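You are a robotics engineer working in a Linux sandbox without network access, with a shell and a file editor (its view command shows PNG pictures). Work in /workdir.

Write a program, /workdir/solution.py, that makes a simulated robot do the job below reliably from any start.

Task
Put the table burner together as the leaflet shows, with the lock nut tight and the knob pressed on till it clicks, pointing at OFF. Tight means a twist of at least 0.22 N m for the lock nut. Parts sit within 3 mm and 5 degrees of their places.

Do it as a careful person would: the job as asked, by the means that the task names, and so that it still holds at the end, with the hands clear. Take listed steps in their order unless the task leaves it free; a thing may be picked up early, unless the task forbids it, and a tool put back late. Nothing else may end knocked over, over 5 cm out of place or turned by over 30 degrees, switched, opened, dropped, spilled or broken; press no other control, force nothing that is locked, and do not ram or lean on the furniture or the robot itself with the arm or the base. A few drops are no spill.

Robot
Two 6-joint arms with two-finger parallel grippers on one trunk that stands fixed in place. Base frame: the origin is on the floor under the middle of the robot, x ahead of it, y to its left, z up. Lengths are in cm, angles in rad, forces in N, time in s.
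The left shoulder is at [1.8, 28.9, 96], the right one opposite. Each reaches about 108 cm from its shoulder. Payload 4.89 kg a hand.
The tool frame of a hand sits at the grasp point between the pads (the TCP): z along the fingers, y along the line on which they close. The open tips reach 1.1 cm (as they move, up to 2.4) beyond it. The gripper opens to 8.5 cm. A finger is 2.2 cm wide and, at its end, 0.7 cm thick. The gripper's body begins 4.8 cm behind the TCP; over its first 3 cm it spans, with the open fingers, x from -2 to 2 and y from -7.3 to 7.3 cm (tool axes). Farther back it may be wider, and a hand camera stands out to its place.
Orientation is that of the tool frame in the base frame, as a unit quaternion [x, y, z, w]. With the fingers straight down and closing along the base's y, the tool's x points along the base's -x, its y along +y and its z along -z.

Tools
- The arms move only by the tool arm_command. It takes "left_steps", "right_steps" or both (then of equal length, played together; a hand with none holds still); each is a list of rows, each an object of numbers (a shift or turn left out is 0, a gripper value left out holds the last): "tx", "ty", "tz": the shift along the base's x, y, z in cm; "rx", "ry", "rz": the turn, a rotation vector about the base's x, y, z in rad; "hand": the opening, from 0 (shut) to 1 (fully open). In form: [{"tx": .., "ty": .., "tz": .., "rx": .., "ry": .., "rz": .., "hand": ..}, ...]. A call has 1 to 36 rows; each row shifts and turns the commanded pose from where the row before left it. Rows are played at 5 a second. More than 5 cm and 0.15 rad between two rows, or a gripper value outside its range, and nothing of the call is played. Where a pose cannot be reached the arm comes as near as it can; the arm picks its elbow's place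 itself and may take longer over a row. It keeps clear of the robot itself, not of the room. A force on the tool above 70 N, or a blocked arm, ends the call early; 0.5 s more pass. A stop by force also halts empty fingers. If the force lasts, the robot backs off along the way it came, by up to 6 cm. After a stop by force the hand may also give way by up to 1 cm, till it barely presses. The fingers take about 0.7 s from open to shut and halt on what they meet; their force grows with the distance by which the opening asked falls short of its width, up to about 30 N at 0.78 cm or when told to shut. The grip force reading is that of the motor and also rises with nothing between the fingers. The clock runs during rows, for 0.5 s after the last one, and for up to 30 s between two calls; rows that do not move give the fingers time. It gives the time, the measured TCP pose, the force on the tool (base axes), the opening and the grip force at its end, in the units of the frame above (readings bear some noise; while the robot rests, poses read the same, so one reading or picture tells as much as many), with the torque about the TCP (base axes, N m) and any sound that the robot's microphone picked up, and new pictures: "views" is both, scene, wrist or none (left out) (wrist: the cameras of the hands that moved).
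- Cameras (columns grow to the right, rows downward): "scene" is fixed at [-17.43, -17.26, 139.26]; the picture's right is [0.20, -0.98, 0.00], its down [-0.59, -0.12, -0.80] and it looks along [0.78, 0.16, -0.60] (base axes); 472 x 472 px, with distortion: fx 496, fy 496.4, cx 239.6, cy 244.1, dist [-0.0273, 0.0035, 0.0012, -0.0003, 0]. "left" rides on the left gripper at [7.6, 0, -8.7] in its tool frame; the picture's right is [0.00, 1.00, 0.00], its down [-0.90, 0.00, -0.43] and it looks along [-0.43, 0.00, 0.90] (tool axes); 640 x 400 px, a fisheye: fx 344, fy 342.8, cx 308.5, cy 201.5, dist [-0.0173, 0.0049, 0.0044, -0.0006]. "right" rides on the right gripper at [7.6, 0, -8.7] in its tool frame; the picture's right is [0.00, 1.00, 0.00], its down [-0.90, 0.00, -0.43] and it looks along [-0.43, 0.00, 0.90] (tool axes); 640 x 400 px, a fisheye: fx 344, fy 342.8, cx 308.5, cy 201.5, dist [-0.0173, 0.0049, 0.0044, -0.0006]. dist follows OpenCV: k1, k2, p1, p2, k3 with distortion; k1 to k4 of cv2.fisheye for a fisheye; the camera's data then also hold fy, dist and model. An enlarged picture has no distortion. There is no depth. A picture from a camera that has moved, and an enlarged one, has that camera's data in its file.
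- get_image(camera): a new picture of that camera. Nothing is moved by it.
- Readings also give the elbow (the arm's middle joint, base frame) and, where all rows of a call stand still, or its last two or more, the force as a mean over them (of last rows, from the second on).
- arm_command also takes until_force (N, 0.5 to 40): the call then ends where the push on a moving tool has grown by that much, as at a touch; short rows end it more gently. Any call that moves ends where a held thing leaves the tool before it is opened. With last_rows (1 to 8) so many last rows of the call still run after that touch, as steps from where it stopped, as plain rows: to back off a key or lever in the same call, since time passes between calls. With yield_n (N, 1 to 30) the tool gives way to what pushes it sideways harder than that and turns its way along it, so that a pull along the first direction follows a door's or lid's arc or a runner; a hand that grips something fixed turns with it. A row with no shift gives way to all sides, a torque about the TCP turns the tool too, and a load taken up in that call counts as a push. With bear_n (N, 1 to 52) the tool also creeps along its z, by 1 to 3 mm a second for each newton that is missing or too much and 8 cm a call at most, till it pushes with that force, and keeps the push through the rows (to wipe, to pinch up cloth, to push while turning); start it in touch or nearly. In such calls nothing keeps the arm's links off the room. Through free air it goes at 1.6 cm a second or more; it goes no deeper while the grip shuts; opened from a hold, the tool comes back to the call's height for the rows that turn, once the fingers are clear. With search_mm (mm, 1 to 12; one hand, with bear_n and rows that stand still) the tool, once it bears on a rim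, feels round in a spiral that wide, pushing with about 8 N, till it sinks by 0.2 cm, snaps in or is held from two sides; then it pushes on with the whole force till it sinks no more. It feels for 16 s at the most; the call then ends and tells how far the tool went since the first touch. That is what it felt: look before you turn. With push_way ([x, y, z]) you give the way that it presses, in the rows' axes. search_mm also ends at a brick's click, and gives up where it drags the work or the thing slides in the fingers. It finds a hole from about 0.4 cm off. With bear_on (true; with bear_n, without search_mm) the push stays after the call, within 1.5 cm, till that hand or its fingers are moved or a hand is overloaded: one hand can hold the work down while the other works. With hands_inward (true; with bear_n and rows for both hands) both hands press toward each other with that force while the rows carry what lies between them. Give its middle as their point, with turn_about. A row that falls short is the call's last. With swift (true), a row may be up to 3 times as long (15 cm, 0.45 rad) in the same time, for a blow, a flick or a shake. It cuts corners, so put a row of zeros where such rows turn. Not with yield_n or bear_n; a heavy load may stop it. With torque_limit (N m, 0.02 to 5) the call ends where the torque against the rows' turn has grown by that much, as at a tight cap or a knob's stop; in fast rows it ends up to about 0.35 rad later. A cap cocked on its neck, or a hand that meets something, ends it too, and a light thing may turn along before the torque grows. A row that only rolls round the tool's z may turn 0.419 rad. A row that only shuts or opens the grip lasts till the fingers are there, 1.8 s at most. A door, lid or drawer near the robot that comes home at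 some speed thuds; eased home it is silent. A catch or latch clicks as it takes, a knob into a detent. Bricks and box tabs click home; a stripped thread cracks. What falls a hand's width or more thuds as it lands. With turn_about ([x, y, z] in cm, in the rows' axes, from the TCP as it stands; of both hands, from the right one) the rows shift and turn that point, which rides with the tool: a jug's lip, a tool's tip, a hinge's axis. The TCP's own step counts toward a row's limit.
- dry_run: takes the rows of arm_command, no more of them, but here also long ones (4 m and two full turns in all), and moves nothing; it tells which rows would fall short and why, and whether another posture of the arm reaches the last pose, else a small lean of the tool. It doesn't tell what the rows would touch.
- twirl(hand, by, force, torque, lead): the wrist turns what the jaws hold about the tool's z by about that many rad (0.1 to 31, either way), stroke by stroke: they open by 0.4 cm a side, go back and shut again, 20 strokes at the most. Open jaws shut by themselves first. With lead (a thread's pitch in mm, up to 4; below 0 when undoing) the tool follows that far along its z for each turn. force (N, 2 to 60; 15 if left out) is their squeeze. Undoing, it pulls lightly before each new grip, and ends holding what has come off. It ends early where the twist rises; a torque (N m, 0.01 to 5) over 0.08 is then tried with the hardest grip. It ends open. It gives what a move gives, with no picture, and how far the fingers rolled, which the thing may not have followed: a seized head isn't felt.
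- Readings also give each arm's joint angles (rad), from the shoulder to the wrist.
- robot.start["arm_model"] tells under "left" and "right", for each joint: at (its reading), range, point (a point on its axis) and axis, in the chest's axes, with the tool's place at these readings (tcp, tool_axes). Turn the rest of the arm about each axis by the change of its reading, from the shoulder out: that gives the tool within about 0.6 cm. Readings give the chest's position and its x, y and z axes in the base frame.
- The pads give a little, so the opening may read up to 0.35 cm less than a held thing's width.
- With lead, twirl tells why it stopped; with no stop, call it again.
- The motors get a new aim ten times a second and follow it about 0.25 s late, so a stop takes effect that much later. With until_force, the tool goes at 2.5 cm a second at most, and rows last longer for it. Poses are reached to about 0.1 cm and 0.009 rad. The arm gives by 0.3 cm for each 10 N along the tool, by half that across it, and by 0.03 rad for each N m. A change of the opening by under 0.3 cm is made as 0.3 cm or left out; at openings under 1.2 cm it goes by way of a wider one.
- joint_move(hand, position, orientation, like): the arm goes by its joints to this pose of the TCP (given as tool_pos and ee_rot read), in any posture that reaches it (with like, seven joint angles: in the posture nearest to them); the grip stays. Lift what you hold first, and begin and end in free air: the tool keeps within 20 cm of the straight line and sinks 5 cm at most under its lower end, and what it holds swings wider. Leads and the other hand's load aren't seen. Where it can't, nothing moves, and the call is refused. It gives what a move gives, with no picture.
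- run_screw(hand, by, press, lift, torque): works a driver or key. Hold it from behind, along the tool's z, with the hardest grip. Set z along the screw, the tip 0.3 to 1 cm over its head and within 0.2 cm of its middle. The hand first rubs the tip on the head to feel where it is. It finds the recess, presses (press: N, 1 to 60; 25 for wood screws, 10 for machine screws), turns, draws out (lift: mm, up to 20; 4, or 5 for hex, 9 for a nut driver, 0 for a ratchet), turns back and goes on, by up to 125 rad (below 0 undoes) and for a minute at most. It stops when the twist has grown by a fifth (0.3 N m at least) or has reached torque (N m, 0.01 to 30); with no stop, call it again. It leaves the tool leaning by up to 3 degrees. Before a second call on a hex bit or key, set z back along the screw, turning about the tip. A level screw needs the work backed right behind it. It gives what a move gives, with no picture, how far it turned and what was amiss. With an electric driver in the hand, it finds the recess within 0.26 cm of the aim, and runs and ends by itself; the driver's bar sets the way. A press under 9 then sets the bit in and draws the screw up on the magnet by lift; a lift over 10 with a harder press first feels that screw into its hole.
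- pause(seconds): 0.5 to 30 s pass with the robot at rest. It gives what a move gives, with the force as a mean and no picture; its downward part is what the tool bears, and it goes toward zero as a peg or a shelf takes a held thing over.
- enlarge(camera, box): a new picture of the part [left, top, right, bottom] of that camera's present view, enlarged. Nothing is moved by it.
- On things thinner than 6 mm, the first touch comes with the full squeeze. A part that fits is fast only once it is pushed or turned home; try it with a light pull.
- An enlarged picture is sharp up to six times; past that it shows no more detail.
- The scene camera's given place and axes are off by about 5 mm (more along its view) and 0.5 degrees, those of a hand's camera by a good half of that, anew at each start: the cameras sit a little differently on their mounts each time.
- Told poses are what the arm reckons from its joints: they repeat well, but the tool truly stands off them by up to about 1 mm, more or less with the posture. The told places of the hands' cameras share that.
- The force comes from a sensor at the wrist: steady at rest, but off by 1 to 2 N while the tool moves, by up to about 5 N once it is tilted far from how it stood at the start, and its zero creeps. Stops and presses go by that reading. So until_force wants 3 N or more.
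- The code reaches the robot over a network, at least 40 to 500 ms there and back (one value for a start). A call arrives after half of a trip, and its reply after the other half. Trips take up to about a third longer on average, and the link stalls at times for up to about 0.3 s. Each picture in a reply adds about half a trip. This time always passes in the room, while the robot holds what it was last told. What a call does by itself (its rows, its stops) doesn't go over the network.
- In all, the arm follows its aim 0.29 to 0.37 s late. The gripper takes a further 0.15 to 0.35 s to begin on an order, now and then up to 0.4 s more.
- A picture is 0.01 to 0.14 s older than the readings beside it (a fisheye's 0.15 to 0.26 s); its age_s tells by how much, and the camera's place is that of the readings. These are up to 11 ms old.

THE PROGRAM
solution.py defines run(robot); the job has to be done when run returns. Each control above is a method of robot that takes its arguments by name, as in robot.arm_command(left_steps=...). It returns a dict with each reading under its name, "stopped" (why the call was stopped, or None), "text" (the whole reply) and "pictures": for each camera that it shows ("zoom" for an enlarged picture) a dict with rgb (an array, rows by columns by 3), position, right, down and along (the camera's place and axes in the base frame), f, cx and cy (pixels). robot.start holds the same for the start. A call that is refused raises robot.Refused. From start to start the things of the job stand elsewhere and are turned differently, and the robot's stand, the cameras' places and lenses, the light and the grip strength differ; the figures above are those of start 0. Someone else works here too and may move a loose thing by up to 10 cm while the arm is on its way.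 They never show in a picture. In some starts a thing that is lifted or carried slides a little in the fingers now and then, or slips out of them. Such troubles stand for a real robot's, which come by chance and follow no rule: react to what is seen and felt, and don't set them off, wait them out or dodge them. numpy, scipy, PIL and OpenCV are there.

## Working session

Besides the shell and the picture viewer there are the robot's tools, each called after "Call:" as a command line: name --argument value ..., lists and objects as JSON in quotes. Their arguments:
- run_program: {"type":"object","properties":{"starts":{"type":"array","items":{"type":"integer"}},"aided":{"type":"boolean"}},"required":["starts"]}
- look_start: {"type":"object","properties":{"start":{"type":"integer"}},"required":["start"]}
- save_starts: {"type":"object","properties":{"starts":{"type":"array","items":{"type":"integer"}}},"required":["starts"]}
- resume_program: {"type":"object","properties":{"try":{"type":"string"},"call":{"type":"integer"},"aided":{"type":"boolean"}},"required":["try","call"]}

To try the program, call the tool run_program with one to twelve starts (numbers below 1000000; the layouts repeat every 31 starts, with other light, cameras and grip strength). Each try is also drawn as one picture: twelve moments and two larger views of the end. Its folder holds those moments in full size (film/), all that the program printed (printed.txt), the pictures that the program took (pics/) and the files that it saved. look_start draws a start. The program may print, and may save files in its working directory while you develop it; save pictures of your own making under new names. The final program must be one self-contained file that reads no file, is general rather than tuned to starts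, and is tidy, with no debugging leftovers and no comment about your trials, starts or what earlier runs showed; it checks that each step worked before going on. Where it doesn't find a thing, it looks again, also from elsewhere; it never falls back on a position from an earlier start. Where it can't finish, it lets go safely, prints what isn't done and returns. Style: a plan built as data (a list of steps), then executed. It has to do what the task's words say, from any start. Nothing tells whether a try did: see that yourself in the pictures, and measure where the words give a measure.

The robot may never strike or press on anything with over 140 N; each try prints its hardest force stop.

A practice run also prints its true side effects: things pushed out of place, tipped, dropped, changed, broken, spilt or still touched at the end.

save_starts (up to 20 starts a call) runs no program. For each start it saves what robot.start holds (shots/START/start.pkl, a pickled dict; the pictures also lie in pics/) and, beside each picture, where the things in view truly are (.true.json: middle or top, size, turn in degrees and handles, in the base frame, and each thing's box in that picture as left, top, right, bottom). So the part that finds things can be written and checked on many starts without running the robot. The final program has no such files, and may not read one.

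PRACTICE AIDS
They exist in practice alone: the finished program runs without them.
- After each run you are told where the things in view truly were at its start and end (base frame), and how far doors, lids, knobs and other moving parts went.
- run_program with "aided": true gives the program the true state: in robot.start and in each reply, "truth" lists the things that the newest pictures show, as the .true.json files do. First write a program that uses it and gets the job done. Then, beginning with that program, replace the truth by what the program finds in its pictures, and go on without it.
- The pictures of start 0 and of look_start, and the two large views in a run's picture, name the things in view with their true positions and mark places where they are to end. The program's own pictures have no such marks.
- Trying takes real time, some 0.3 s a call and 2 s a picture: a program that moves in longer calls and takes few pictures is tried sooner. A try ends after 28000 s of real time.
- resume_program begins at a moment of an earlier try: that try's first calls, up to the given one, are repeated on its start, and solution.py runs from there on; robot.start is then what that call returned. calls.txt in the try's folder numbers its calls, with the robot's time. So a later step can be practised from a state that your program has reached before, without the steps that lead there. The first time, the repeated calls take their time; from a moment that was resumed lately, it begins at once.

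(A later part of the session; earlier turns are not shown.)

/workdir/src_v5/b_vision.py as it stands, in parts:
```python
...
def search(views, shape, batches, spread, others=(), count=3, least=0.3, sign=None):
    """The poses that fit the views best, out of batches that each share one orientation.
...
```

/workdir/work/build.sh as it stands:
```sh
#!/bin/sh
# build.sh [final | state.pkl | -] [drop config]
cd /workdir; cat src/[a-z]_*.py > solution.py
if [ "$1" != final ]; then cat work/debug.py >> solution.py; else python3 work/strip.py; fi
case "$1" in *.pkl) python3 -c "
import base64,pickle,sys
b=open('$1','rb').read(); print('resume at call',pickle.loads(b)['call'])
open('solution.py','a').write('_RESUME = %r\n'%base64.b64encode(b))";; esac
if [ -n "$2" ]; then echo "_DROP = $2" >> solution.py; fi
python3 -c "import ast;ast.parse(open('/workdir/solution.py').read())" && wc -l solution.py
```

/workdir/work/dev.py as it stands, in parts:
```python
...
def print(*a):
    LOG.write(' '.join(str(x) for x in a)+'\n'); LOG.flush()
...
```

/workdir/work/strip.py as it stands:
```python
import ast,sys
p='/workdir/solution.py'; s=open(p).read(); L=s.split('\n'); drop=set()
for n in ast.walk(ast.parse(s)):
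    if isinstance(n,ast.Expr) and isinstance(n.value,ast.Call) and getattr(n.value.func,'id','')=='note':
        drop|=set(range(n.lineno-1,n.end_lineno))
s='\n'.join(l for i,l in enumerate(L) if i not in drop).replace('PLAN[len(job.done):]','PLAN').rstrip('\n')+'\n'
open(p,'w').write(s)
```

View /workdir/runs/027_start1004/film.png

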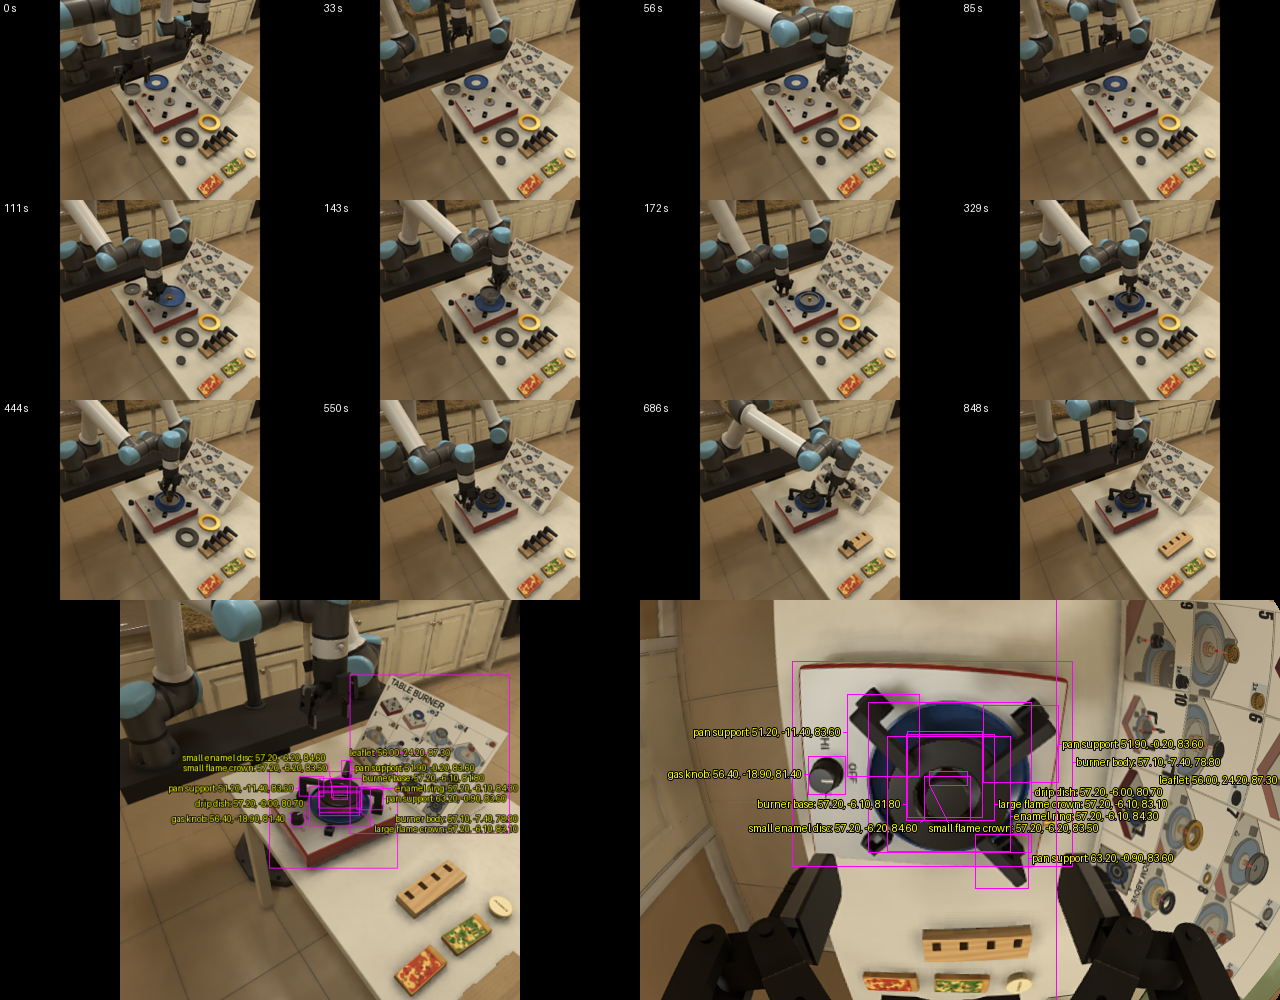

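```bash
cd /workdir; cat > work/ends.py <<'E'
import sys,glob,cv2,numpy as np
ims=[]
for d in sorted(glob.glob('/workdir/runs/%s_start*'%sys.argv[1])):
    im=cv2.imread(d+'/film.png')[600:1000,640:1280]
    im=cv2.resize(im[30:340,110:530],None,fx=1,fy=1)
    cv2.putText(im,d.split('start')[-1],(5,20),0,0.7,(0,255,0),2); ims.append(im)
while len(ims)%4: ims.append(np.zeros_like(ims[0]))
cv2.imwrite('/workdir/work/a.png',np.vstack([np.hstack(ims[i:i+4]) for i in range(0,len(ims),4)]))
E
python3 work/ends.py 027; ls runs/027_start1000/pics | tail -8
```

```text
325_right.json
325_right.png
326_zoom.json
326_zoom.png
329_zoom.json
329_zoom.png
336_zoom.json
336_zoom.png
```

View /workdir/work/a.png

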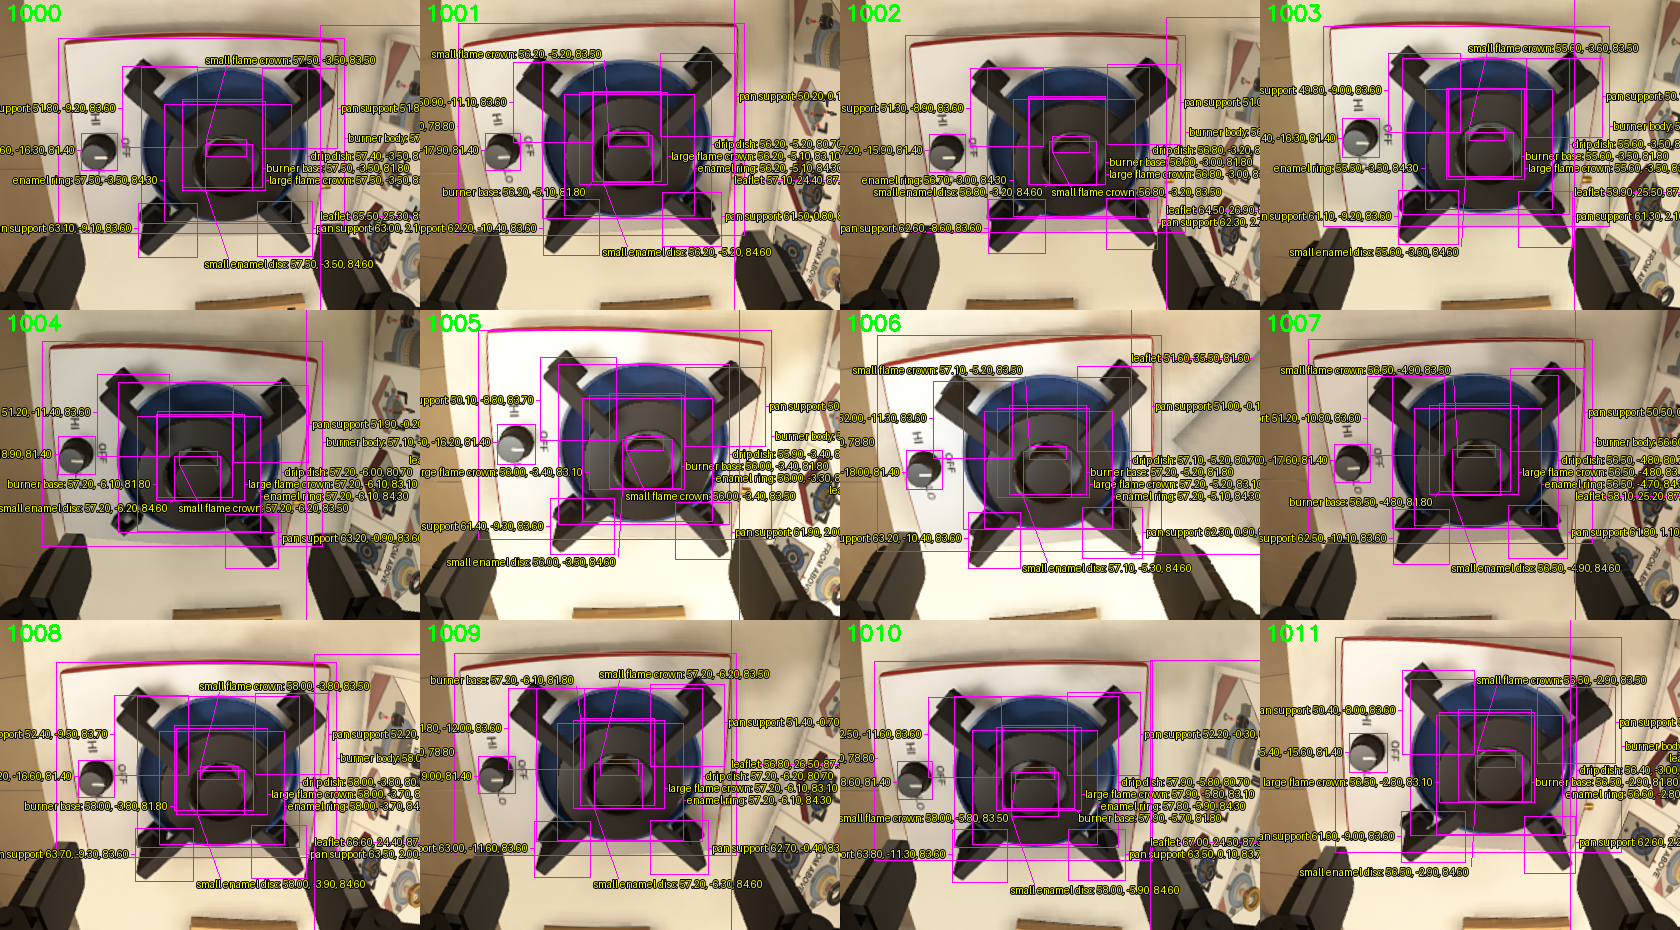

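```bash
cd /workdir; cp solution.py work/final_v1.py; work/build.sh -
```

```text
1726 solution.py
```

Call:
run_program --starts '[1012,1013,1014,1015,1016,1017,1018,1019,1020,1021,1023,1024]' --aided true

```text
start 1012: the program ran to its end; ended at 823 s after 306 calls; force stops 0; side effects: none; picture: runs/028_start1012/film.png
truly, at the start (base frame, cm): burner body middle [57.0, -3.7, 78.8], turned 1.0 degrees; pan support middle [90.2, -9.0, 78.1], turned 168.0 degrees; pan support middle [91.1, -4.7, 78.1], turned 168.0 degrees; pan support middle [92.0, -0.4, 78.1], turned 168.0 degrees; pan support middle [93.0, 3.9, 78.1], turned 168.0 degrees; drip dish middle [33.8, 2.8, 74.7], turned 13.0 degrees; burner base middle [29.5, -16.9, 75.0], turned -20.0 degrees; small flame crown middle [68.4, -22.6, 75.0], turned 4.0 degrees; small enamel disc middle [79.6, -21.1, 74.7], turned 24.0 degrees; large flame crown middle [76.3, 5.5, 75.0], turned -3.0 degrees; enamel ring middle [77.2, -10.0, 74.7], turned 0.0 degrees; lock nut middle [40.7, -11.8, 74.6], turned -2.0 degrees; gas knob middle [41.5, -22.4, 75.1], turned 7.0 degrees; leaflet middle [64.1, 25.2, 87.3], turned 1.0 degrees
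truly, at the end (base frame, cm): burner body middle [57.0, -3.7, 78.8], turned 1.0 degrees; pan support middle [62.7, -8.0, 83.6], turned -44.0 degrees; pan support middle [62.5, 3.2, 83.6], turned 46.0 degrees; pan support middle [51.4, -8.2, 83.6], turned -134.0 degrees; pan support middle [51.3, 3.1, 83.6], turned 136.0 degrees; drip dish middle [57.1, -2.5, 80.7], turned 11.0 degrees; burner base middle [57.0, -2.4, 81.8], turned -20.0 degrees; small flame crown middle [57.0, -2.5, 83.5], turned 48.0 degrees; small enamel disc middle [57.0, -2.6, 84.6], turned 25.0 degrees; large flame crown middle [57.0, -2.4, 83.1], turned -2.0 degrees; enamel ring middle [57.0, -2.4, 84.3], turned -1.0 degrees; lock nut middle [57.0, -2.5, 81.9], turned -22.0 degrees; gas knob middle [57.1, -15.3, 81.4], turned 0.0 degrees; leaflet middle [64.1, 25.2, 87.3], turned 1.0 degrees

start 1013: the program ran to its end; ended at 839 s after 297 calls; force stops 0; side effects: none; picture: runs/028_start1013/film.png
truly, at the start (base frame, cm): burner body middle [55.5, -4.6, 78.8], turned 0.0 degrees; pan support middle [91.8, -8.0, 78.1], turned -179.0 degrees; pan support middle [91.7, -3.6, 78.1], turned -179.0 degrees; pan support middle [91.6, 0.8, 78.1], turned -179.0 degrees; pan support middle [91.6, 5.2, 78.1], turned -179.0 degrees; drip dish middle [32.9, 5.3, 74.7], turned -8.0 degrees; burner base middle [29.7, -16.8, 75.0], turned 16.0 degrees; small flame crown middle [74.4, -20.5, 75.0], turned 9.0 degrees; small enamel disc middle [80.9, -21.5, 74.7], turned 0.0 degrees; large flame crown middle [77.9, 4.4, 75.0], turned -7.0 degrees; enamel ring middle [77.3, -9.2, 74.7], turned 0.0 degrees; lock nut middle [40.2, -14.2, 74.6], turned -8.0 degrees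; gas knob middle [40.2, -19.8, 75.1], turned 0.0 degrees; leaflet middle [59.2, 28.2, 87.3], turned 6.0 degrees
truly, at the end (base frame, cm): burner body middle [55.5, -4.6, 78.8], turned 0.0 degrees; pan support middle [61.1, -9.1, 83.6], turned -45.0 degrees; pan support middle [61.2, 2.2, 83.6], turned 45.0 degrees; pan support middle [49.8, -9.0, 83.7], turned -135.0 degrees; pan support middle [49.9, 2.3, 83.6], turned 135.0 degrees; drip dish middle [55.5, -3.4, 80.7], turned -9.0 degrees; burner base middle [55.5, -3.4, 81.8], turned 17.0 degrees; small flame crown middle [55.5, -3.3, 83.5], turned 10.0 degrees; small enamel disc middle [55.5, -3.4, 84.6], turned 2.0 degrees; large flame crown middle [55.5, -3.4, 83.1], turned -23.0 degrees; enamel ring middle [55.5, -3.4, 84.3], turned -1.0 degrees; lock nut middle [55.5, -3.4, 81.9], turned -26.0 degrees; gas knob middle [55.4, -16.2, 81.4], turned -1.0 degrees; leaflet middle [59.2, 28.2, 87.3], turned 6.0 degrees

start 1014: the program ran to its end; ended at 886 s after 330 calls; force stops 0; side effects: none; picture: runs/028_start1014/film.png
truly, at the start (base frame, cm): burner body middle [57.0, -5.0, 78.8], turned -1.0 degrees; pan support middle [90.5, -17.9, 78.1], turned 177.0 degrees; pan support middle [90.7, -13.5, 78.1], turned 177.0 degrees; pan support middle [91.0, -9.1, 78.1], turned 177.0 degrees; pan support middle [91.2, -4.7, 78.1], turned 177.0 degrees; drip dish middle [32.3, 2.5, 74.7], turned 10.0 degrees; burner base middle [29.5, -17.3, 75.0], turned 13.0 degrees; small flame crown middle [74.5, -22.3, 75.0], turned 0.0 degrees; small enamel disc middle [80.3, -20.5, 74.7], turned -4.0 degrees; large flame crown middle [78.3, 6.5, 75.0], turned -1.0 degrees;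 enamel ring middle [77.5, -9.3, 74.7], turned -2.0 degrees; lock nut middle [40.9, -14.5, 74.6], turned -4.0 degrees; gas knob middle [39.2, -21.1, 75.1], turned 1.0 degrees; leaflet middle [64.7, 25.8, 87.3], turned 5.0 degrees
truly, at the end (base frame, cm): burner body middle [57.0, -5.0, 78.8], turned -1.0 degrees; pan support middle [62.5, -9.5, 83.6], turned -46.0 degrees; pan support middle [62.8, 1.7, 83.6], turned 44.0 degrees; pan support middle [51.2, -9.2, 83.6], turned -136.0 degrees; pan support middle [51.5, 2.0, 83.6], turned 134.0 degrees; drip dish middle [57.1, -3.7, 80.7], turned 9.0 degrees; burner base middle [57.0, -3.7, 81.8], turned 13.0 degrees; small flame crown middle [57.0, -3.8, 83.5], turned -2.0 degrees; small enamel disc middle [57.0, -3.9, 84.6], turned -9.0 degrees; large flame crown middle [57.0, -3.8, 83.1], turned -2.0 degrees; enamel ring middle [57.0, -3.8, 84.3], turned -2.0 degrees; lock nut middle [57.0, -3.8, 81.9], turned -37.0 degrees; gas knob middle [56.7, -16.6, 81.4], turned -2.0 degrees; leaflet middle [64.7, 25.8, 87.3], turned 5.0 degrees
The drip dish: it is not where it was
The lock nut: a move was stopped in row 6 (right hand): the held thing left the tool; the commanded pose is now the measured one
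The small enamel disc: a move was stopped in row 7 (right hand): the held thing left the tool; the commanded pose is now the measured one

start 1015: the program ran to its end; ended at 709 s after 296 calls; force stops 0; side effects: none; picture: runs/028_start1015/film.png
truly, at the start (base frame, cm): burner body middle [56.4, -4.8, 78.8], turned -5.0 degrees; pan support middle [90.5, -5.6, 78.1], turned -177.0 degrees; pan support middle [90.3, -1.2, 78.1], turned -177.0 degrees; pan support middle [90.1, 3.2, 78.1], turned -177.0 degrees; pan support middle [89.9, 7.6, 78.1], turned -177.0 degrees; drip dish middle [32.5, 5.2, 74.7], turned -2.0 degrees; burner base middle [31.2, -19.9, 75.0], turned -1.0 degrees; small flame crown middle [73.7, -19.1, 75.0], turned 2.0 degrees; small enamel disc middle [82.8, -22.8, 74.7], turned 3.0 degrees; large flame crown middle [77.3, 5.2, 75.0], turned 0.0 degrees; enamel ring middle [76.8, -8.3, 74.7], turned 4.0 degrees; lock nut middle [39.3, -9.3, 74.6], turned 14.0 degrees; gas knob middle [30.4, -8.0, 75.1], turned 27.0 degrees; leaflet middle [65.0, 27.2, 87.3], turned 4.0 degrees
truly, at the end (base frame, cm): burner body middle [56.4, -4.8, 78.8], turned -5.0 degrees; pan support middle [61.6, -9.6, 83.6], turned -50.0 degrees; pan support middle [62.6, 1.6, 83.6], turned 40.0 degrees; pan support middle [50.4, -8.6, 83.6], turned -140.0 degrees; pan support middle [51.4, 2.6, 83.6], turned 130.0 degrees; drip dish middle [56.6, -3.5, 80.7], turned -7.0 degrees; burner base middle [56.5, -3.5, 81.8], turned -1.0 degrees; small flame crown middle [56.5, -3.6, 83.5], turned 3.0 degrees; small enamel disc middle [56.5, -3.6, 84.6], turned 3.0 degrees; large flame crown middle [56.6, -3.6, 83.1], turned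 -15.0 degrees; enamel ring middle [56.6, -3.5, 84.3], turned 4.0 degrees; lock nut middle [56.5, -3.5, 81.9], turned 0.0 degrees; gas knob middle [55.4, -16.3, 81.4], turned -5.0 degrees; leaflet middle [65.0, 27.2, 87.3], turned 4.0 degrees

start 1016: the program ran to its end; ended at 722 s after 318 calls; force stops 0; side effects: none; picture: runs/028_start1016/film.png
truly, at the start (base frame, cm): burner body middle [57.6, -8.6, 78.8], turned 0.0 degrees; pan support middle [89.9, -4.0, 78.1], turned 169.0 degrees; pan support middle [90.7, 0.3, 78.1], turned 169.0 degrees; pan support middle [91.5, 4.6, 78.1], turned 169.0 degrees; pan support middle [92.4, 8.9, 78.1], turned 169.0 degrees; drip dish middle [30.3, 6.7, 74.7], turned 0.0 degrees; burner base middle [29.2, -16.6, 75.0], turned 16.0 degrees; small flame crown middle [74.2, -19.8, 75.0], turned -15.0 degrees; small enamel disc middle [86.8, -15.3, 74.7], turned -2.0 degrees; large flame crown middle [77.3, 5.2, 75.0], turned 0.0 degrees; enamel ring middle [77.3, -9.2, 74.7], turned 0.0 degrees; lock nut middle [34.7, -5.6, 74.6], turned 20.0 degrees; gas knob middle [39.8, -20.6, 75.1], turned 0.0 degrees; leaflet middle [64.9, 27.4, 87.3], turned -9.0 degrees; drying block middle [89.8, 2.7, 75.2], turned -11.0 degrees
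truly, at the end (base frame, cm): burner body middle [57.6, -8.6, 78.8], turned 0.0 degrees; pan support middle [63.3, -13.0, 83.6], turned -45.0 degrees; pan support middle [63.2, -1.7, 83.6], turned 45.0 degrees; pan support middle [52.0, -13.0, 83.6], turned -135.0 degrees; pan support middle [51.9, -1.8, 83.6], turned 135.0 degrees; drip dish middle [57.6, -7.4, 80.7], turned 0.0 degrees; burner base middle [57.6, -7.3, 81.8], turned 16.0 degrees; small flame crown middle [57.6, -7.3, 83.5], turned -15.0 degrees; small enamel disc middle [57.6, -7.4, 84.6], turned -2.0 degrees; large flame crown middle [57.6, -7.4, 83.1], turned 0.0 degrees; enamel ring middle [57.6, -7.3, 84.3], turned 0.0 degrees; lock nut middle [57.6, -7.4, 81.9], turned 1.0 degrees; gas knob middle [57.6, -20.2, 81.4], turned 0.0 degrees; leaflet middle [64.9, 27.4, 87.3], turned -9.0 degrees

start 1017: the program ran to its end; ended at 741 s after 308 calls; force stops 0; side effects: none; picture: runs/028_start1017/film.png
truly, at the start (base frame, cm): burner body middle [55.9, -4.4, 78.8], turned 0.0 degrees; pan support middle [89.6, -13.2, 78.1], turned 165.0 degrees; pan support middle [90.7, -8.9, 78.1], turned 165.0 degrees; pan support middle [91.8, -4.7, 78.1], turned 165.0 degrees; pan support middle [93.0, -0.4, 78.1], turned 165.0 degrees; drip dish middle [31.8, 5.4, 74.7], turned -12.0 degrees; burner base middle [30.8, -17.7, 75.0], turned -9.0 degrees; small flame crown middle [74.8, -20.0, 75.0], turned -14.0 degrees; small enamel disc middle [86.8, -19.9, 74.7], turned 13.0 degrees; large flame crown middle [76.9, 5.1, 75.0], turned 9.0 degrees; enamel ring middle [75.5, -9.6, 74.7], turned -7.0 degrees; lock nut middle [39.8, -8.1, 74.6], turned -9.0 degrees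; gas knob middle [40.2, -19.8, 75.1], turned 0.0 degrees; leaflet middle [57.5, 27.6, 87.3], turned -3.0 degrees
truly, at the end (base frame, cm): burner body middle [55.9, -4.4, 78.8], turned 0.0 degrees; pan support middle [61.5, -8.7, 83.6], turned -45.0 degrees; pan support middle [61.4, 2.6, 83.6], turned 45.0 degrees; pan support middle [50.3, -8.8, 83.6], turned -135.0 degrees; pan support middle [50.2, 2.5, 83.6], turned 135.0 degrees; drip dish middle [55.8, -3.1, 80.7], turned -12.0 degrees; burner base middle [55.9, -3.1, 81.8], turned -9.0 degrees; small flame crown middle [55.9, -3.2, 83.5], turned -14.0 degrees; small enamel disc middle [55.9, -3.2, 84.6], turned -14.0 degrees; large flame crown middle [55.9, -3.2, 83.1], turned 8.0 degrees; enamel ring middle [55.9, -3.1, 84.3], turned -6.0 degrees; lock nut middle [55.8, -3.1, 81.9], turned -22.0 degrees; gas knob middle [55.9, -15.9, 81.4], turned 0.0 degrees; leaflet middle [57.5, 27.6, 87.3], turned -3.0 degrees

start 1018: the program ran to its end; ended at 785 s after 333 calls; force stops 0; side effects: none; picture: runs/028_start1018/film.png
truly, at the start (base frame, cm): burner body middle [55.6, -5.6, 78.8], turned 1.0 degrees; pan support middle [90.9, -6.2, 78.1], turned 175.0 degrees; pan support middle [91.2, -1.8, 78.1], turned 175.0 degrees; pan support middle [91.6, 2.6, 78.1], turned 175.0 degrees; pan support middle [91.9, 6.9, 78.1], turned 175.0 degrees; drip dish middle [30.8, 6.9, 74.7], turned 0.0 degrees; burner base middle [29.3, -17.5, 75.0], turned 5.0 degrees; small flame crown middle [73.7, -23.0, 75.0], turned -2.0 degrees; small enamel disc middle [86.3, -19.1, 74.7], turned 2.0 degrees; large flame crown middle [76.4, 5.2, 75.0], turned -9.0 degrees; enamel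 ring middle [75.9, -8.9, 74.7], turned 3.0 degrees; lock nut middle [40.1, -8.7, 74.6], turned -2.0 degrees; gas knob middle [39.5, -22.5, 75.1], turned -9.0 degrees; leaflet middle [66.6, 26.2, 87.3], turned -4.0 degrees
truly, at the end (base frame, cm): burner body middle [55.6, -5.6, 78.8], turned 1.0 degrees; pan support middle [61.3, -9.9, 83.6], turned -44.0 degrees; pan support middle [61.2, 1.3, 83.6], turned 46.0 degrees; pan support middle [50.1, -10.1, 83.6], turned -134.0 degrees; pan support middle [49.9, 1.2, 83.6], turned 136.0 degrees; drip dish middle [55.6, -4.4, 80.7], turned 0.0 degrees; burner base middle [55.6, -4.3, 81.8], turned 0.0 degrees; small flame crown middle [55.6, -4.4, 83.5], turned -3.0 degrees; small enamel disc middle [55.6, -4.4, 84.6], turned 12.0 degrees; large flame crown middle [55.6, -4.4, 83.1], turned -10.0 degrees; enamel ring middle [55.7, -4.4, 84.3], turned 4.0 degrees; lock nut middle [55.6, -4.4, 81.9], turned -20.0 degrees; gas knob middle [55.8, -17.2, 81.4], turned 0.0 degrees; leaflet middle [66.6, 26.2, 87.3], turned -4.0 degrees
The burner base: a move was stopped in row 5 (right hand): the held thing left the tool; the commanded pose is now the measured one
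The small enamel disc: a move was stopped in row 9 (right hand): the held thing left the tool; the commanded pose is now the measured one

start 1019: the program ran to its end; ended at 754 s after 310 calls; force stops 0; side effects: none; picture: runs/028_start1019/film.png
truly, at the start (base frame, cm): burner body middle [56.1, -5.0, 78.8], turned 0.0 degrees; pan support middle [91.8, 2.5, 78.1], turned -175.0 degrees; pan support middle [91.5, 6.8, 78.1], turned -175.0 degrees; pan support middle [91.1, 11.2, 78.1], turned -175.0 degrees; pan support middle [90.7, 15.6, 78.1], turned -175.0 degrees; drip dish middle [31.2, 4.4, 74.7], turned 0.0 degrees; burner base middle [28.3, -18.7, 75.0], turned 9.0 degrees; small flame crown middle [74.4, -20.9, 75.0], turned -5.0 degrees; small enamel disc middle [84.3, -22.2, 74.7], turned -11.0 degrees; large flame crown middle [77.1, 5.6, 75.0], turned -5.0 degrees; enamel ring middle [78.5, -9.4, 74.7], turned -12.0 degrees; lock nut middle [41.1, -8.1, 74.6], turned 8.0 degrees; gas knob middle [40.6, -19.2, 75.1], turned -3.0 degrees; leaflet middle [73.6, 39.2, 81.6], turned 43.0 degrees
truly, at the end (base frame, cm): burner body middle [56.1, -5.0, 78.8], turned 0.0 degrees; pan support middle [61.8, -9.3, 83.6], turned -45.0 degrees; pan support middle [61.8, 1.9, 83.6], turned 45.0 degrees; pan support middle [50.5, -9.3, 83.6], turned -135.0 degrees; pan support middle [50.5, 1.9, 83.6], turned 135.0 degrees; drip dish middle [56.2, -3.7, 80.7], turned -1.0 degrees; burner base middle [56.2, -3.6, 81.8], turned 9.0 degrees; small flame crown middle [56.1, -3.8, 83.5], turned -5.0 degrees; small enamel disc middle [56.1, -3.8, 84.6], turned -11.0 degrees; large flame crown middle [56.2, -3.7, 83.1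], turned -6.0 degrees; enamel ring middle [56.2, -3.6, 84.3], turned -11.0 degrees; lock nut middle [56.1, -3.7, 81.9], turned -7.0 degrees; gas knob middle [56.2, -16.5, 81.4], turned -1.0 degrees
truly, parts that move: pizza box inner wall turns from 90 (shut) to 0 (open) degrees: 0 at the start, 0 to 0 on the way, 0 at the end

start 1020: the program ran to its end; ended at 689 s after 297 calls; force stops 0; side effects: none; picture: runs/028_start1020/film.png
truly, at the start (base frame, cm): burner body middle [57.2, -4.4, 78.8], turned -3.0 degrees; pan support middle [90.4, -1.0, 78.1], turned -175.0 degrees; pan support middle [90.0, 3.4, 78.1], turned -175.0 degrees; pan support middle [89.6, 7.7, 78.1], turned -175.0 degrees; pan support middle [89.2, 12.1, 78.1], turned -175.0 degrees; drip dish middle [32.9, 3.4, 74.7], turned -1.0 degrees; burner base middle [30.6, -14.0, 75.0], turned -5.0 degrees; small flame crown middle [75.4, -22.1, 75.0], turned -1.0 degrees; small enamel disc middle [83.5, -20.2, 74.7], turned 27.0 degrees; large flame crown middle [77.3, 5.4, 75.0], turned -2.0 degrees; enamel ring middle [77.3, -9.2, 74.7], turned 0.0 degrees; lock nut middle [40.6, -8.6, 74.6], turned -13.0 degrees; gas knob middle [41.5, -23.1, 75.1], turned 8.0 degrees; leaflet middle [54.3, 27.9, 87.3], turned -10.0 degrees
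truly, at the end (base frame, cm): burner body middle [57.2, -4.4, 78.8], turned -3.0 degrees; pan support middle [62.6, -9.0, 83.6], turned -48.0 degrees; pan support middle [63.2, 2.3, 83.7], turned 42.0 degrees; pan support middle [51.4, -8.5, 83.6], turned -138.0 degrees; pan support middle [52.0, 2.8, 83.6], turned 132.0 degrees; drip dish middle [57.4, -3.2, 80.7], turned -1.0 degrees; burner base middle [57.3, -3.1, 81.8], turned -5.0 degrees; small flame crown middle [57.3, -3.2, 83.5], turned 3.0 degrees; small enamel disc middle [57.3, -3.2, 84.6], turned 30.0 degrees; large flame crown middle [57.4, -3.1, 83.1], turned -2.0 degrees; enamel ring middle [57.3, -3.0, 84.3], turned 0.0 degrees; lock nut middle [57.3, -3.1, 81.9], turned -33.0 degrees; gas knob middle [56.7, -15.9, 81.4], turned -4.0 degrees; leaflet middle [54.3, 27.9, 87.3], turned -10.0 degrees

start 1021: the program ran to its end; ended at 787 s after 340 calls; force stops 0; side effects: none; picture: runs/028_start1021/film.png
truly, at the start (base frame, cm): burner body middle [57.0, -7.1, 78.8], turned -3.0 degrees; pan support middle [90.2, -5.9, 78.1], turned 175.0 degrees; pan support middle [90.6, -1.5, 78.1], turned 175.0 degrees; pan support middle [91.0, 2.9, 78.1], turned 175.0 degrees; pan support middle [91.4, 7.3, 78.1], turned 175.0 degrees; drip dish middle [31.8, 4.8, 74.7], turned 6.0 degrees; burner base middle [30.5, -16.3, 75.0], turned 5.0 degrees; small flame crown middle [74.7, -22.7, 75.0], turned -13.0 degrees; small enamel disc middle [81.5, -22.4, 74.7], turned 10.0 degrees; large flame crown middle [78.0, 5.2, 75.0], turned 4.0 degrees; enamel ring middle [77.3, -9.2, 74.7], turned 0.0 degrees; lock nut middle [41.4, -11.3, 74.6], turned 0.0 degrees; gas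 knob middle [39.9, -17.3, 75.1], turned -2.0 degrees; leaflet middle [52.7, 28.3, 87.3], turned -6.0 degrees
truly, at the end (base frame, cm): burner body middle [57.0, -7.1, 78.8], turned -3.0 degrees; pan support middle [62.4, -11.7, 83.6], turned -48.0 degrees; pan support middle [62.9, -0.4, 83.7], turned 42.0 degrees; pan support middle [51.1, -11.2, 83.6], turned -138.0 degrees; pan support middle [51.7, 0.1, 83.6], turned 132.0 degrees; drip dish middle [57.0, -5.8, 80.7], turned 6.0 degrees; burner base middle [57.0, -5.8, 81.8], turned 8.0 degrees; small flame crown middle [57.0, -5.8, 83.5], turned -15.0 degrees; small enamel disc middle [57.0, -5.9, 84.6], turned 11.0 degrees; large flame crown middle [57.0, -5.8, 83.1], turned 3.0 degrees; enamel ring middle [57.0, -5.8, 84.3], turned 7.0 degrees; lock nut middle [57.0, -5.8, 81.9], turned -17.0 degrees; gas knob middle [56.4, -18.6, 81.4], turned -3.0 degrees; leaflet middle [52.7, 28.3, 87.3], turned -6.0 degrees
The enamel ring: a move was stopped in row 5 (right hand): the held thing left the tool; the commanded pose is now the measured one
The pan support: it does not sit well in the fingers

start 1023: the program ran to its end; ended at 765 s after 323 calls; force stops 0; side effects: none; picture: runs/028_start1023/film.png
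truly, at the start (base frame, cm): burner body middle [55.9, -10.0, 78.8], turned 3.0 degrees; pan support middle [90.3, -3.2, 78.1], turned 179.0 degrees; pan support middle [90.5, 1.2, 78.1], turned 179.0 degrees; pan support middle [90.6, 5.6, 78.1], turned 179.0 degrees; pan support middle [90.7, 10.0, 78.1], turned 179.0 degrees; drip dish middle [31.6, 1.5, 74.7], turned 6.0 degrees; burner base middle [31.0, -15.2, 75.0], turned 6.0 degrees; small flame crown middle [72.0, -21.0, 75.0], turned 0.0 degrees; small enamel disc middle [80.4, -21.8, 74.7], turned 9.0 degrees; large flame crown middle [75.5, 6.5, 75.0], turned -1.0 degrees; enamel ring middle [77.0, -8.8, 74.7], turned -4.0 degrees; lock nut middle [40.4, -11.8, 74.6], turned 0.0 degrees; gas knob middle [40.2, -19.8, 75.1], turned 0.0 degrees; leaflet middle [63.0, 26.5, 87.3], turned -6.0 degrees
truly, at the end (base frame, cm): burner body middle [55.9, -10.0, 78.8], turned 3.0 degrees; pan support middle [61.7, -14.1, 83.6], turned -42.0 degrees; pan support middle [61.2, -2.8, 83.6], turned 48.0 degrees; pan support middle [50.5, -14.7, 83.6], turned -132.0 degrees; pan support middle [49.9, -3.4, 83.6], turned 138.0 degrees; drip dish middle [55.8, -8.7, 80.7], turned 10.0 degrees; burner base middle [55.9, -8.7, 81.8], turned 7.0 degrees; small flame crown middle [55.8, -8.7, 83.5], turned 1.0 degrees; small enamel disc middle [55.8, -8.7, 84.6], turned 11.0 degrees; large flame crown middle [55.9, -8.7, 83.1], turned 0.0 degrees; enamel ring middle [55.9, -8.7, 84.3], turned -4.0 degrees; lock nut middle [55.9, -8.7, 81.9], turned -19.0 degrees; gas knob middle [56.5, -21.5, 81.4], turned 1.0 degrees; leaflet middle [63.0, 26.5, 87.3], turned -6.0 degrees
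The drip dish: it is not where it was
The lock nut: a move was stopped in row 5 (right hand): the held thing left the tool; the commanded pose is now the measured one

start 1024: the program ran to its end; ended at 718 s after 302 calls; force stops 0; side effects: none; picture: runs/028_start1024/film.png
truly, at the start (base frame, cm): burner body middle [56.5, -5.4, 78.8], turned 2.0 degrees; pan support middle [89.8, -19.9, 78.1], turned 174.0 degrees; pan support middle [90.2, -15.5, 78.1], turned 174.0 degrees; pan support middle [90.6, -11.1, 78.1], turned 174.0 degrees; pan support middle [91.1, -6.7, 78.1], turned 174.0 degrees; drip dish middle [31.6, 2.2, 74.7], turned 4.0 degrees; burner base middle [29.1, -18.9, 75.0], turned -11.0 degrees; small flame crown middle [74.5, -18.7, 75.0], turned -16.0 degrees; small enamel disc middle [80.9, -19.5, 74.7], turned 5.0 degrees; large flame crown middle [79.6, 6.0, 75.0], turned -1.0 degrees; enamel ring middle [76.8, -8.0, 74.7], turned -2.0 degrees; lock nut middle [41.2, -12.7, 74.6], turned 8.0 degrees; gas knob middle [40.3, -21.3, 75.1], turned -9.0 degrees; leaflet middle [49.9, 24.6, 87.3], turned 0.0 degrees; drying block middle [89.1, -13.2, 75.2], turned -6.0 degrees
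truly, at the end (base frame, cm): burner body middle [56.5, -5.4, 78.8], turned 2.0 degrees; pan support middle [62.3, -9.6, 83.6], turned -43.0 degrees; pan support middle [62.0, 1.6, 83.6], turned 47.0 degrees; pan support middle [51.0, -10.0, 83.6], turned -133.0 degrees; pan support middle [50.7, 1.3, 83.6], turned 137.0 degrees; drip dish middle [56.5, -4.2, 80.7], turned 4.0 degrees; burner base middle [56.5, -4.2, 81.8], turned -11.0 degrees; small flame crown middle [56.5, -4.2, 83.5], turned -17.0 degrees; small enamel disc middle [56.5, -4.3, 84.6], turned 4.0 degrees; large flame crown middle [56.5, -4.2, 83.1], turned -1.0 degrees; enamel ring middle [56.5, -4.1, 84.3], turned -1.0 degrees; lock nut middle [56.5, -4.2, 81.9], turned -8.0 degrees; gas knob middle [56.9, -17.0, 81.4], turned 1.0 degrees; leaflet middle [49.9, 24.6, 87.3], turned 0.0 degrees
```

```bash
cd /workdir; work/build.sh final; cmp solution.py work/final_v1.py && echo same; cat work/sum.py | head -40; python3 work/sum.py 028 | cut -c1-220 | head -80
```

```text
1581 solution.py
same
import sys,glob,re
for d in sorted(glob.glob(f'/workdir/runs/{sys.argv[1]}_*'),key=lambda d:int(d.split('start')[1])):
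    print('##',d.split('/')[-1]); out=[]
    for l in open(d+'/log.txt'):
        l=l.rstrip()
        if '==== STEP' in l: out.append('\n '+l.split(']')[0]+'] '+l.split('STEP ')[1][:14]+':')
        elif '] gap' in l: out.append(' g'+l.split()[-1])
        elif '] confirm' in l: out.append(' c['+re.sub(r'\s+',' ',l.split('[')[2]))
        elif 'TROUBLE' in l: out.append(' !!'+l.split(']')[0][1:]+l.split('TROUBLE')[1][:75]+'!!')
        elif 'Error' in l or 'END' in l or 'DROP' in l or 'FOUND' in l or 'FAILED' in l or '] set down' in l: out.append('\n      '+re.sub(r'\s+',' ',l)[:170])
    t=''.join(out)
    if len(sys.argv)>2: t='\n'.join(x for x in t.split('\n') if '!!' in x or 'Error' in x or 'END' in x or 'DROP' in x or 'FOUND' in x or 'FAILED' in x or 'set down' in x or x.count(' c[')>1)
    print(t)
## 028_start1012

 [41 84s] 0 drip dish: g0.01 c[ 0.12 -0.02 -0.04 0.05 -0.01 0. ] 0.96
 [62 132s] 1 burner base: g-0.01 c[ 0.03 0.05 -0.03 0.03 0.01 0. ] 0.93
 [83 178s] 2 lock nut: g0.84 c[ 0.1 0.02 -0.17 0.56 -0.61 0. ] 0.86
 [111 399s] 3 small flame : g-0.02 c[ 0.07 0.04 -0.05 0.03 0.1 0. ] 0.95
 [132 442s] 4 small enamel: g-0.03 c[ 0.05 0.06 -0.02 0.05 -0.45 0. ] 0.81
 [153 487s] 5 large flame : g-0.01 c[ 0.01 -0.01 -0.03 0.07 -0.02 0. ] 0.95
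 [174 531s] 6 enamel ring: g0.39 c[ 0.01 0.02 -0.06 0.01 0.02 0. ] 0.89
 [195 574s] 7 gas knob: g0.17 c[ 0.03 0.03 0.06 0.05 0.04 -0.35] 0.94
 [219 622s] 8 pan support: g1.63 g-0.08 c[-0.05 0.04 -0.04 0.16 2.16 0.04] 0.91
 [241 672s] 9 pan support: g-0.03 c[ 0.02 -0.02 -0.05 0.26 3.37 -0.05] 0.86
 [262 719s] 10 pan support: g1.66 g-0.09 c[-0.01 -0.01 -0.09 -0.07 2.98 -0.04] 0.85
 [284 768s] 11 pan support: g-0.10 c[-0.02 0.02 -0.02 0.16 2.33 0.12] 0.90
      [306 823s] END
## 028_start1013

 [32 73s] 0 drip dish: g-0.00 c[-0. -0.07 -0.05 0.06 0.06 0. ] 0.95
 [53 121s] 1 burner base: g0.00 c[ 0.04 -0. -0.02 -0.07 0. -0. ] 0.86
 [74 168s] 2 lock nut: g0.91 c[ 0.08 0.02 -0.13 -0.47 -0.45 -0. ] 0.86
 [102 398s] 3 small flame : g0.01 c[-0.03 0.05 -0.05 -0.05 0.09 -0. ] 0.91
 [123 443s] 4 small enamel: g0.03 c[ 0.07 -0.06 0. 0.09 -0.52 -0. ] 0.72
 [144 488s] 5 large flame : g0.01 c[ 0.02 -0.07 0.01 0.02 -0. -0. ] 0.87
 [165 532s] 6 enamel ring: g0.46 c[ 0.05 0.02 -0.05 -0.02 -0.18 -0. ] 0.80
 [186 580s] 7 gas knob: g0.90 g0.14 c[ 0.07 0.04 -0.01 0.01 0.05 -1.16] 0.90
 [211 637s] 8 pan support: g-0.08 c[-0.07 -0.02 -0.02 0.22 2.21 0.03] 0.84
 [232 685s] 9 pan support: g1.61 g-0.11 c[ 0.02 -0.03 -0.06 0.34 2.63 0.02] 0.79
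 [254 735s] 10 pan support: g-0.02 c[-0.01 0.01 -0.04 0.37 2.84 0.03] 0.74
 [275 783s] 11 pan support: g0.00 c[-0.03 -0.01 -0. 0.31 2.06 0.17] 0.78
      [297 839s] END
## 028_start1014

 [34 70s] 0 drip dish: !!38 80s it is not where it was!! g-0.03 c[ 0.11 0.06 -0.03 0.04 -0.01 0. ] 0.96
 [62 128s] 1 burner base: g-0.05 c[ 0.04 0.07 -0.04 0.02 -0. 0. ] 0.91
 [83 170s] 2 lock nut: !!93 190s a move was stopped in row 6 (right hand): the held thing left the tool; th!! g0.87 c[ 0.11 0.01 -0.16 0.38 -0.85 0. ] 0.85
 [124 458s] 3 small flame : g0.01 c[ 0.04 -0.02 -0.06 0.05 0.08 0. ] 0.94
 [145 499s] 4 small enamel: !!153 516s a move was stopped in row 7 (right hand): the held thing left the tool; th!! g-0.02 c[ 0. -0. -0.03 0.15 -0.47 0. ] 0.79
 [177 560s] 5 large flame : g0.03 c[ 0.02 -0.02 -0.03 0.05 -0.03 0. ] 0.91
 [198 601s] 6 enamel ring: g0.42 c[ 0.03 -0.01 -0.06 -0.03 -0.18 0. ] 0.85
 [219 641s] 7 gas knob: g1.04 g0.12 c[ 0.08 0.06 -0.03 0.08 0.02 -0.54] 0.93
 [244 688s] 8 pan support: g-0.10 c[-0.05 -0.03 -0.02 0.2 2.15 0.04] 0.89
 [265 731s] 9 pan support: g-0.09 c[ 0.04 0.01 -0.11 0.22 3.13 0.06] 0.86
 [286 774s] 10 pan support: g0.18 c[ 0.05 -0.01 -0.08 0.1 3.73 -0.19] 0.80
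 [307 816s] 11 pan support: g1.59 g-0.10 c[-0.05 -0. -0.01 0.19 2.09 0.07] 0.82
      [330 885s] END
## 028_start1015

 [30 58s] 0 drip dish: g0.04 c[ 0.07 0.01 -0.02 0.07 0. 0. ] 0.96
 [51 96s] 1 burner base: g-0.05 c[ 0.07 0.03 -0.03 -0.02 0.02 0. ] 0.89
 [72 134s] 2 lock nut: g0.89 c[ 0.03 0. -0.07 -0.29 0. 0. ] 0.85
 [100 343s] 3 small flame : g0.01 c[ 0.07 0.09 -0.03 0.11 0.02 0. ] 0.94
 [121 377s] 4 small enamel: g0.01 c[ 0.13 0.08 -0.01 0.11 -0.46 -0. ] 0.79
 [142 412s] 5 large flame : g0.02 c[ 0.09 -0.04 0. 0.09 -0.06 0. ] 0.91
 [163 447s] 6 enamel ring: g0.40 c[ 0.1 0.03 -0.04 0.07 -0.24 0. ] 0.85
 [184 482s] 7 gas knob: g0.15 c[ 0.04 0.05 -0. 0.05 -0.01 0.46] 0.94
 [208 522s] 8 pan support: g1.52 g-0.16 c[-0.06 0.01 -0.04 0.16 2.18 0.02] 0.90
 [230 577s] 9 pan support: g-0.02 c[ 0.02 0.02 -0.05 0.04 3.26 0.04] 0.85
 [251 615s] 10 pan support: g1.62 g-0.07 c[ 0.01 -0. -0.1 0.25 3.37 -0.09] 0.81
 [273 658s] 11 pan support: g1.57 g0.00 c[-0.02 0.05 -0.06 0.55 2.77 0.04] 0.87
      [296 708s] END
## 028_start1016

 [36 62s] 0 drip dish: g0.02 c[ 0.01 0.01 -0.05 0.11 0.04 0. ] 0.96
 [57 101s] 1 burner base: g-0.06 c[ 0. 0.05 -0.04 0.01 -0.01 0. ] 0.91
 [78 137s] 2 lock nut: g0.87 c[ 0.08 -0.03 -0.14 -0.46 -0.54 0. ] 0.86
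 [106 352s] 3 small flame : g0.01 c[-0.05 0.02 -0.02 0.02 0.06 0. ] 0.95
 [127 386s] 4 small enamel: g0.02 c[ 0. 0.06 -0.02 0.17 -0.56 0. ] 0.77
 [148 421s] 5 large flame : g-0.01 c[ 0.03 -0.01 0. 0.11 -0.06 0. ] 0.93
 [169 457s] 6 enamel ring: g0.39 c[ 0.04 0.13 -0.04 0.1 -0.28 0. ] 0.84
 [190 492s] 7 gas knob: g0.99 g0.13 c[-0.07 0.04 0.03 0.1 0.03 -0.18] 0.94
 [222 546s] 8 pan support:
      [231 563s] set down [77.23 -9.16 76.37] 53.00 23.07 -20.26 g-0.09 c[-0.03 0.01 -0.05 -0.07 2.29 -0.08] 0.89
 [254 605s] 9 pan support: g-0.07 c[ 0.04 0.05 -0.12 0.17 3.39 0.04] 0.82
 [275 644s] 10 pan support: g-0.10 c[ 0.03 0.04 -0.1 0.13 3.84 0.29] 0.78
 [296 679s] 11 pan support: g-0.06 c[-0.04 -0.02 0. 0.06 2.24 0.08] 0.89
      [318 722s] END
## 028_start1017

 [37 65s] 0 drip dish: g0.00 c[ 0.02 -0.01 -0.01 0.06 0.03 0. ] 0.96
 [58 106s] 1 burner base: g-0.03 c[ 0.02 0.02 0.01 0. -0.02 0. ] 0.91
```

```bash
cd /workdir; python3 - <<'E'
import glob,re,collections,numpy as np
conf=collections.defaultdict(list); gaps=collections.defaultdict(list); cal=[]
for d in sorted(glob.glob('runs/028_*')):
    part=None
    for l in open(d+'/log.txt'):
        m=re.search(r'==== STEP \d+ (.*)',l)
        if m: part=m.group(1)
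        m=re.search(r'confirm (.*?) \[(.*?)\] ([\d.]+)',l)
        if m: conf[m.group(1)].append([*map(float,m.group(2).split()),float(m.group(3))])
        m=re.search(r'\] gap (-?[\d.]+)',l)
        if m: gaps[part].append(float(m.group(1)))
        m=re.search(r'calibrate \[.*?\] ([\d.]+)',l)
        if m: cal.append(float(m.group(1)))
np.set_printoptions(precision=2,suppress=True,linewidth=200)
print('cal',cal)
for k,v in conf.items():
    v=np.array(v); print(k,len(v),'maxabs',np.abs(v[:,:6]).max(0),'match',np.sort(v[:,6])[:4],'gaps',np.min(gaps[k]),np.sort(gaps[k])[-3:])
E
grep -h "twirl" runs/028_*/log.txt | cut -c1-20,150-520 | tail -6; grep -c "snap\|click" runs/028_*/log.txt
```

```text
cal [0.94, 0.89, 0.91, 0.93, 0.92, 0.93, 0.94, 0.92, 0.93, 0.92, 0.95, 0.95]
drip dish 12 maxabs [0.12 0.07 0.05 0.11 0.09 0.  ] match [0.95 0.95 0.96 0.96] gaps -0.03 [0.03 0.04 0.07]
burner base 12 maxabs [0.07 0.08 0.06 0.07 0.05 0.  ] match [0.86 0.89 0.9  0.91] gaps -0.06 [-0.01  0.   -0.  ]
lock nut 12 maxabs [0.11 0.03 0.17 0.73 0.85 0.  ] match [0.85 0.85 0.85 0.86] gaps 0.84 [0.89 0.9  0.91]
small flame crown 12 maxabs [0.1  0.09 0.06 0.11 0.1  0.  ] match [0.91 0.91 0.93 0.94] gaps -0.04 [0.02 0.02 0.02]
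small enamel disc 12 maxabs [0.13 0.08 0.05 0.17 0.56 0.  ] match [0.72 0.76 0.77 0.78] gaps -0.05 [0.02 0.02 0.03]
large flame crown 12 maxabs [0.09 0.09 0.03 0.11 0.08 0.  ] match [0.87 0.88 0.91 0.91] gaps -0.01 [0.02 0.03 0.04]
enamel ring 12 maxabs [0.1  0.13 0.07 0.1  0.31 0.  ] match [0.8  0.83 0.84 0.84] gaps 0.32 [0.42 0.45 0.46]
gas knob 12 maxabs [0.08 0.06 0.06 0.1  0.07 1.96] match [0.9  0.91 0.92 0.92] gaps 0.1 [0.99 1.02 1.04]
pan support 48 maxabs [0.07 0.07 0.12 0.55 3.84 0.39] match [0.74 0.78 0.78 0.79] gaps -0.1 [1.64 1.64 1.66]
[115 275s]     twirl.80 0.10 fingers rolled: 17.977 | strokes: 7
[116 342s]     twirl77 0.00 fingers rolled: 15.708 | strokes: 6
[117 378s]     twirl.72 0.00 fingers rolled: 4.468 | strokes: 4 | stopped: the twist at the wrist rose to the torque asked for
[102 246s]     twirl71 0.10 fingers rolled: 17.977 | strokes: 7
[103 312s]     twirl71 0.00 fingers rolled: 15.708 | strokes: 6
[104 349s]     twirl71 0.10 fingers rolled: 4.416 | strokes: 4 | stopped: the twist at the wrist rose to the torque asked for
runs/028_start1012/log.txt:1
runs/028_start1013/log.txt:1
runs/028_start1014/log.txt:1
runs/028_start1015/log.txt:1
runs/028_start1016/log.txt:1
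runs/028_start1017/log.txt:1
runs/028_start1018/log.txt:1
runs/028_start1019/log.txt:1
runs/028_start1020/log.txt:1
runs/028_start1021/log.txt:1
runs/028_start1023/log.txt:1
runs/028_start1024/log.txt:1
```

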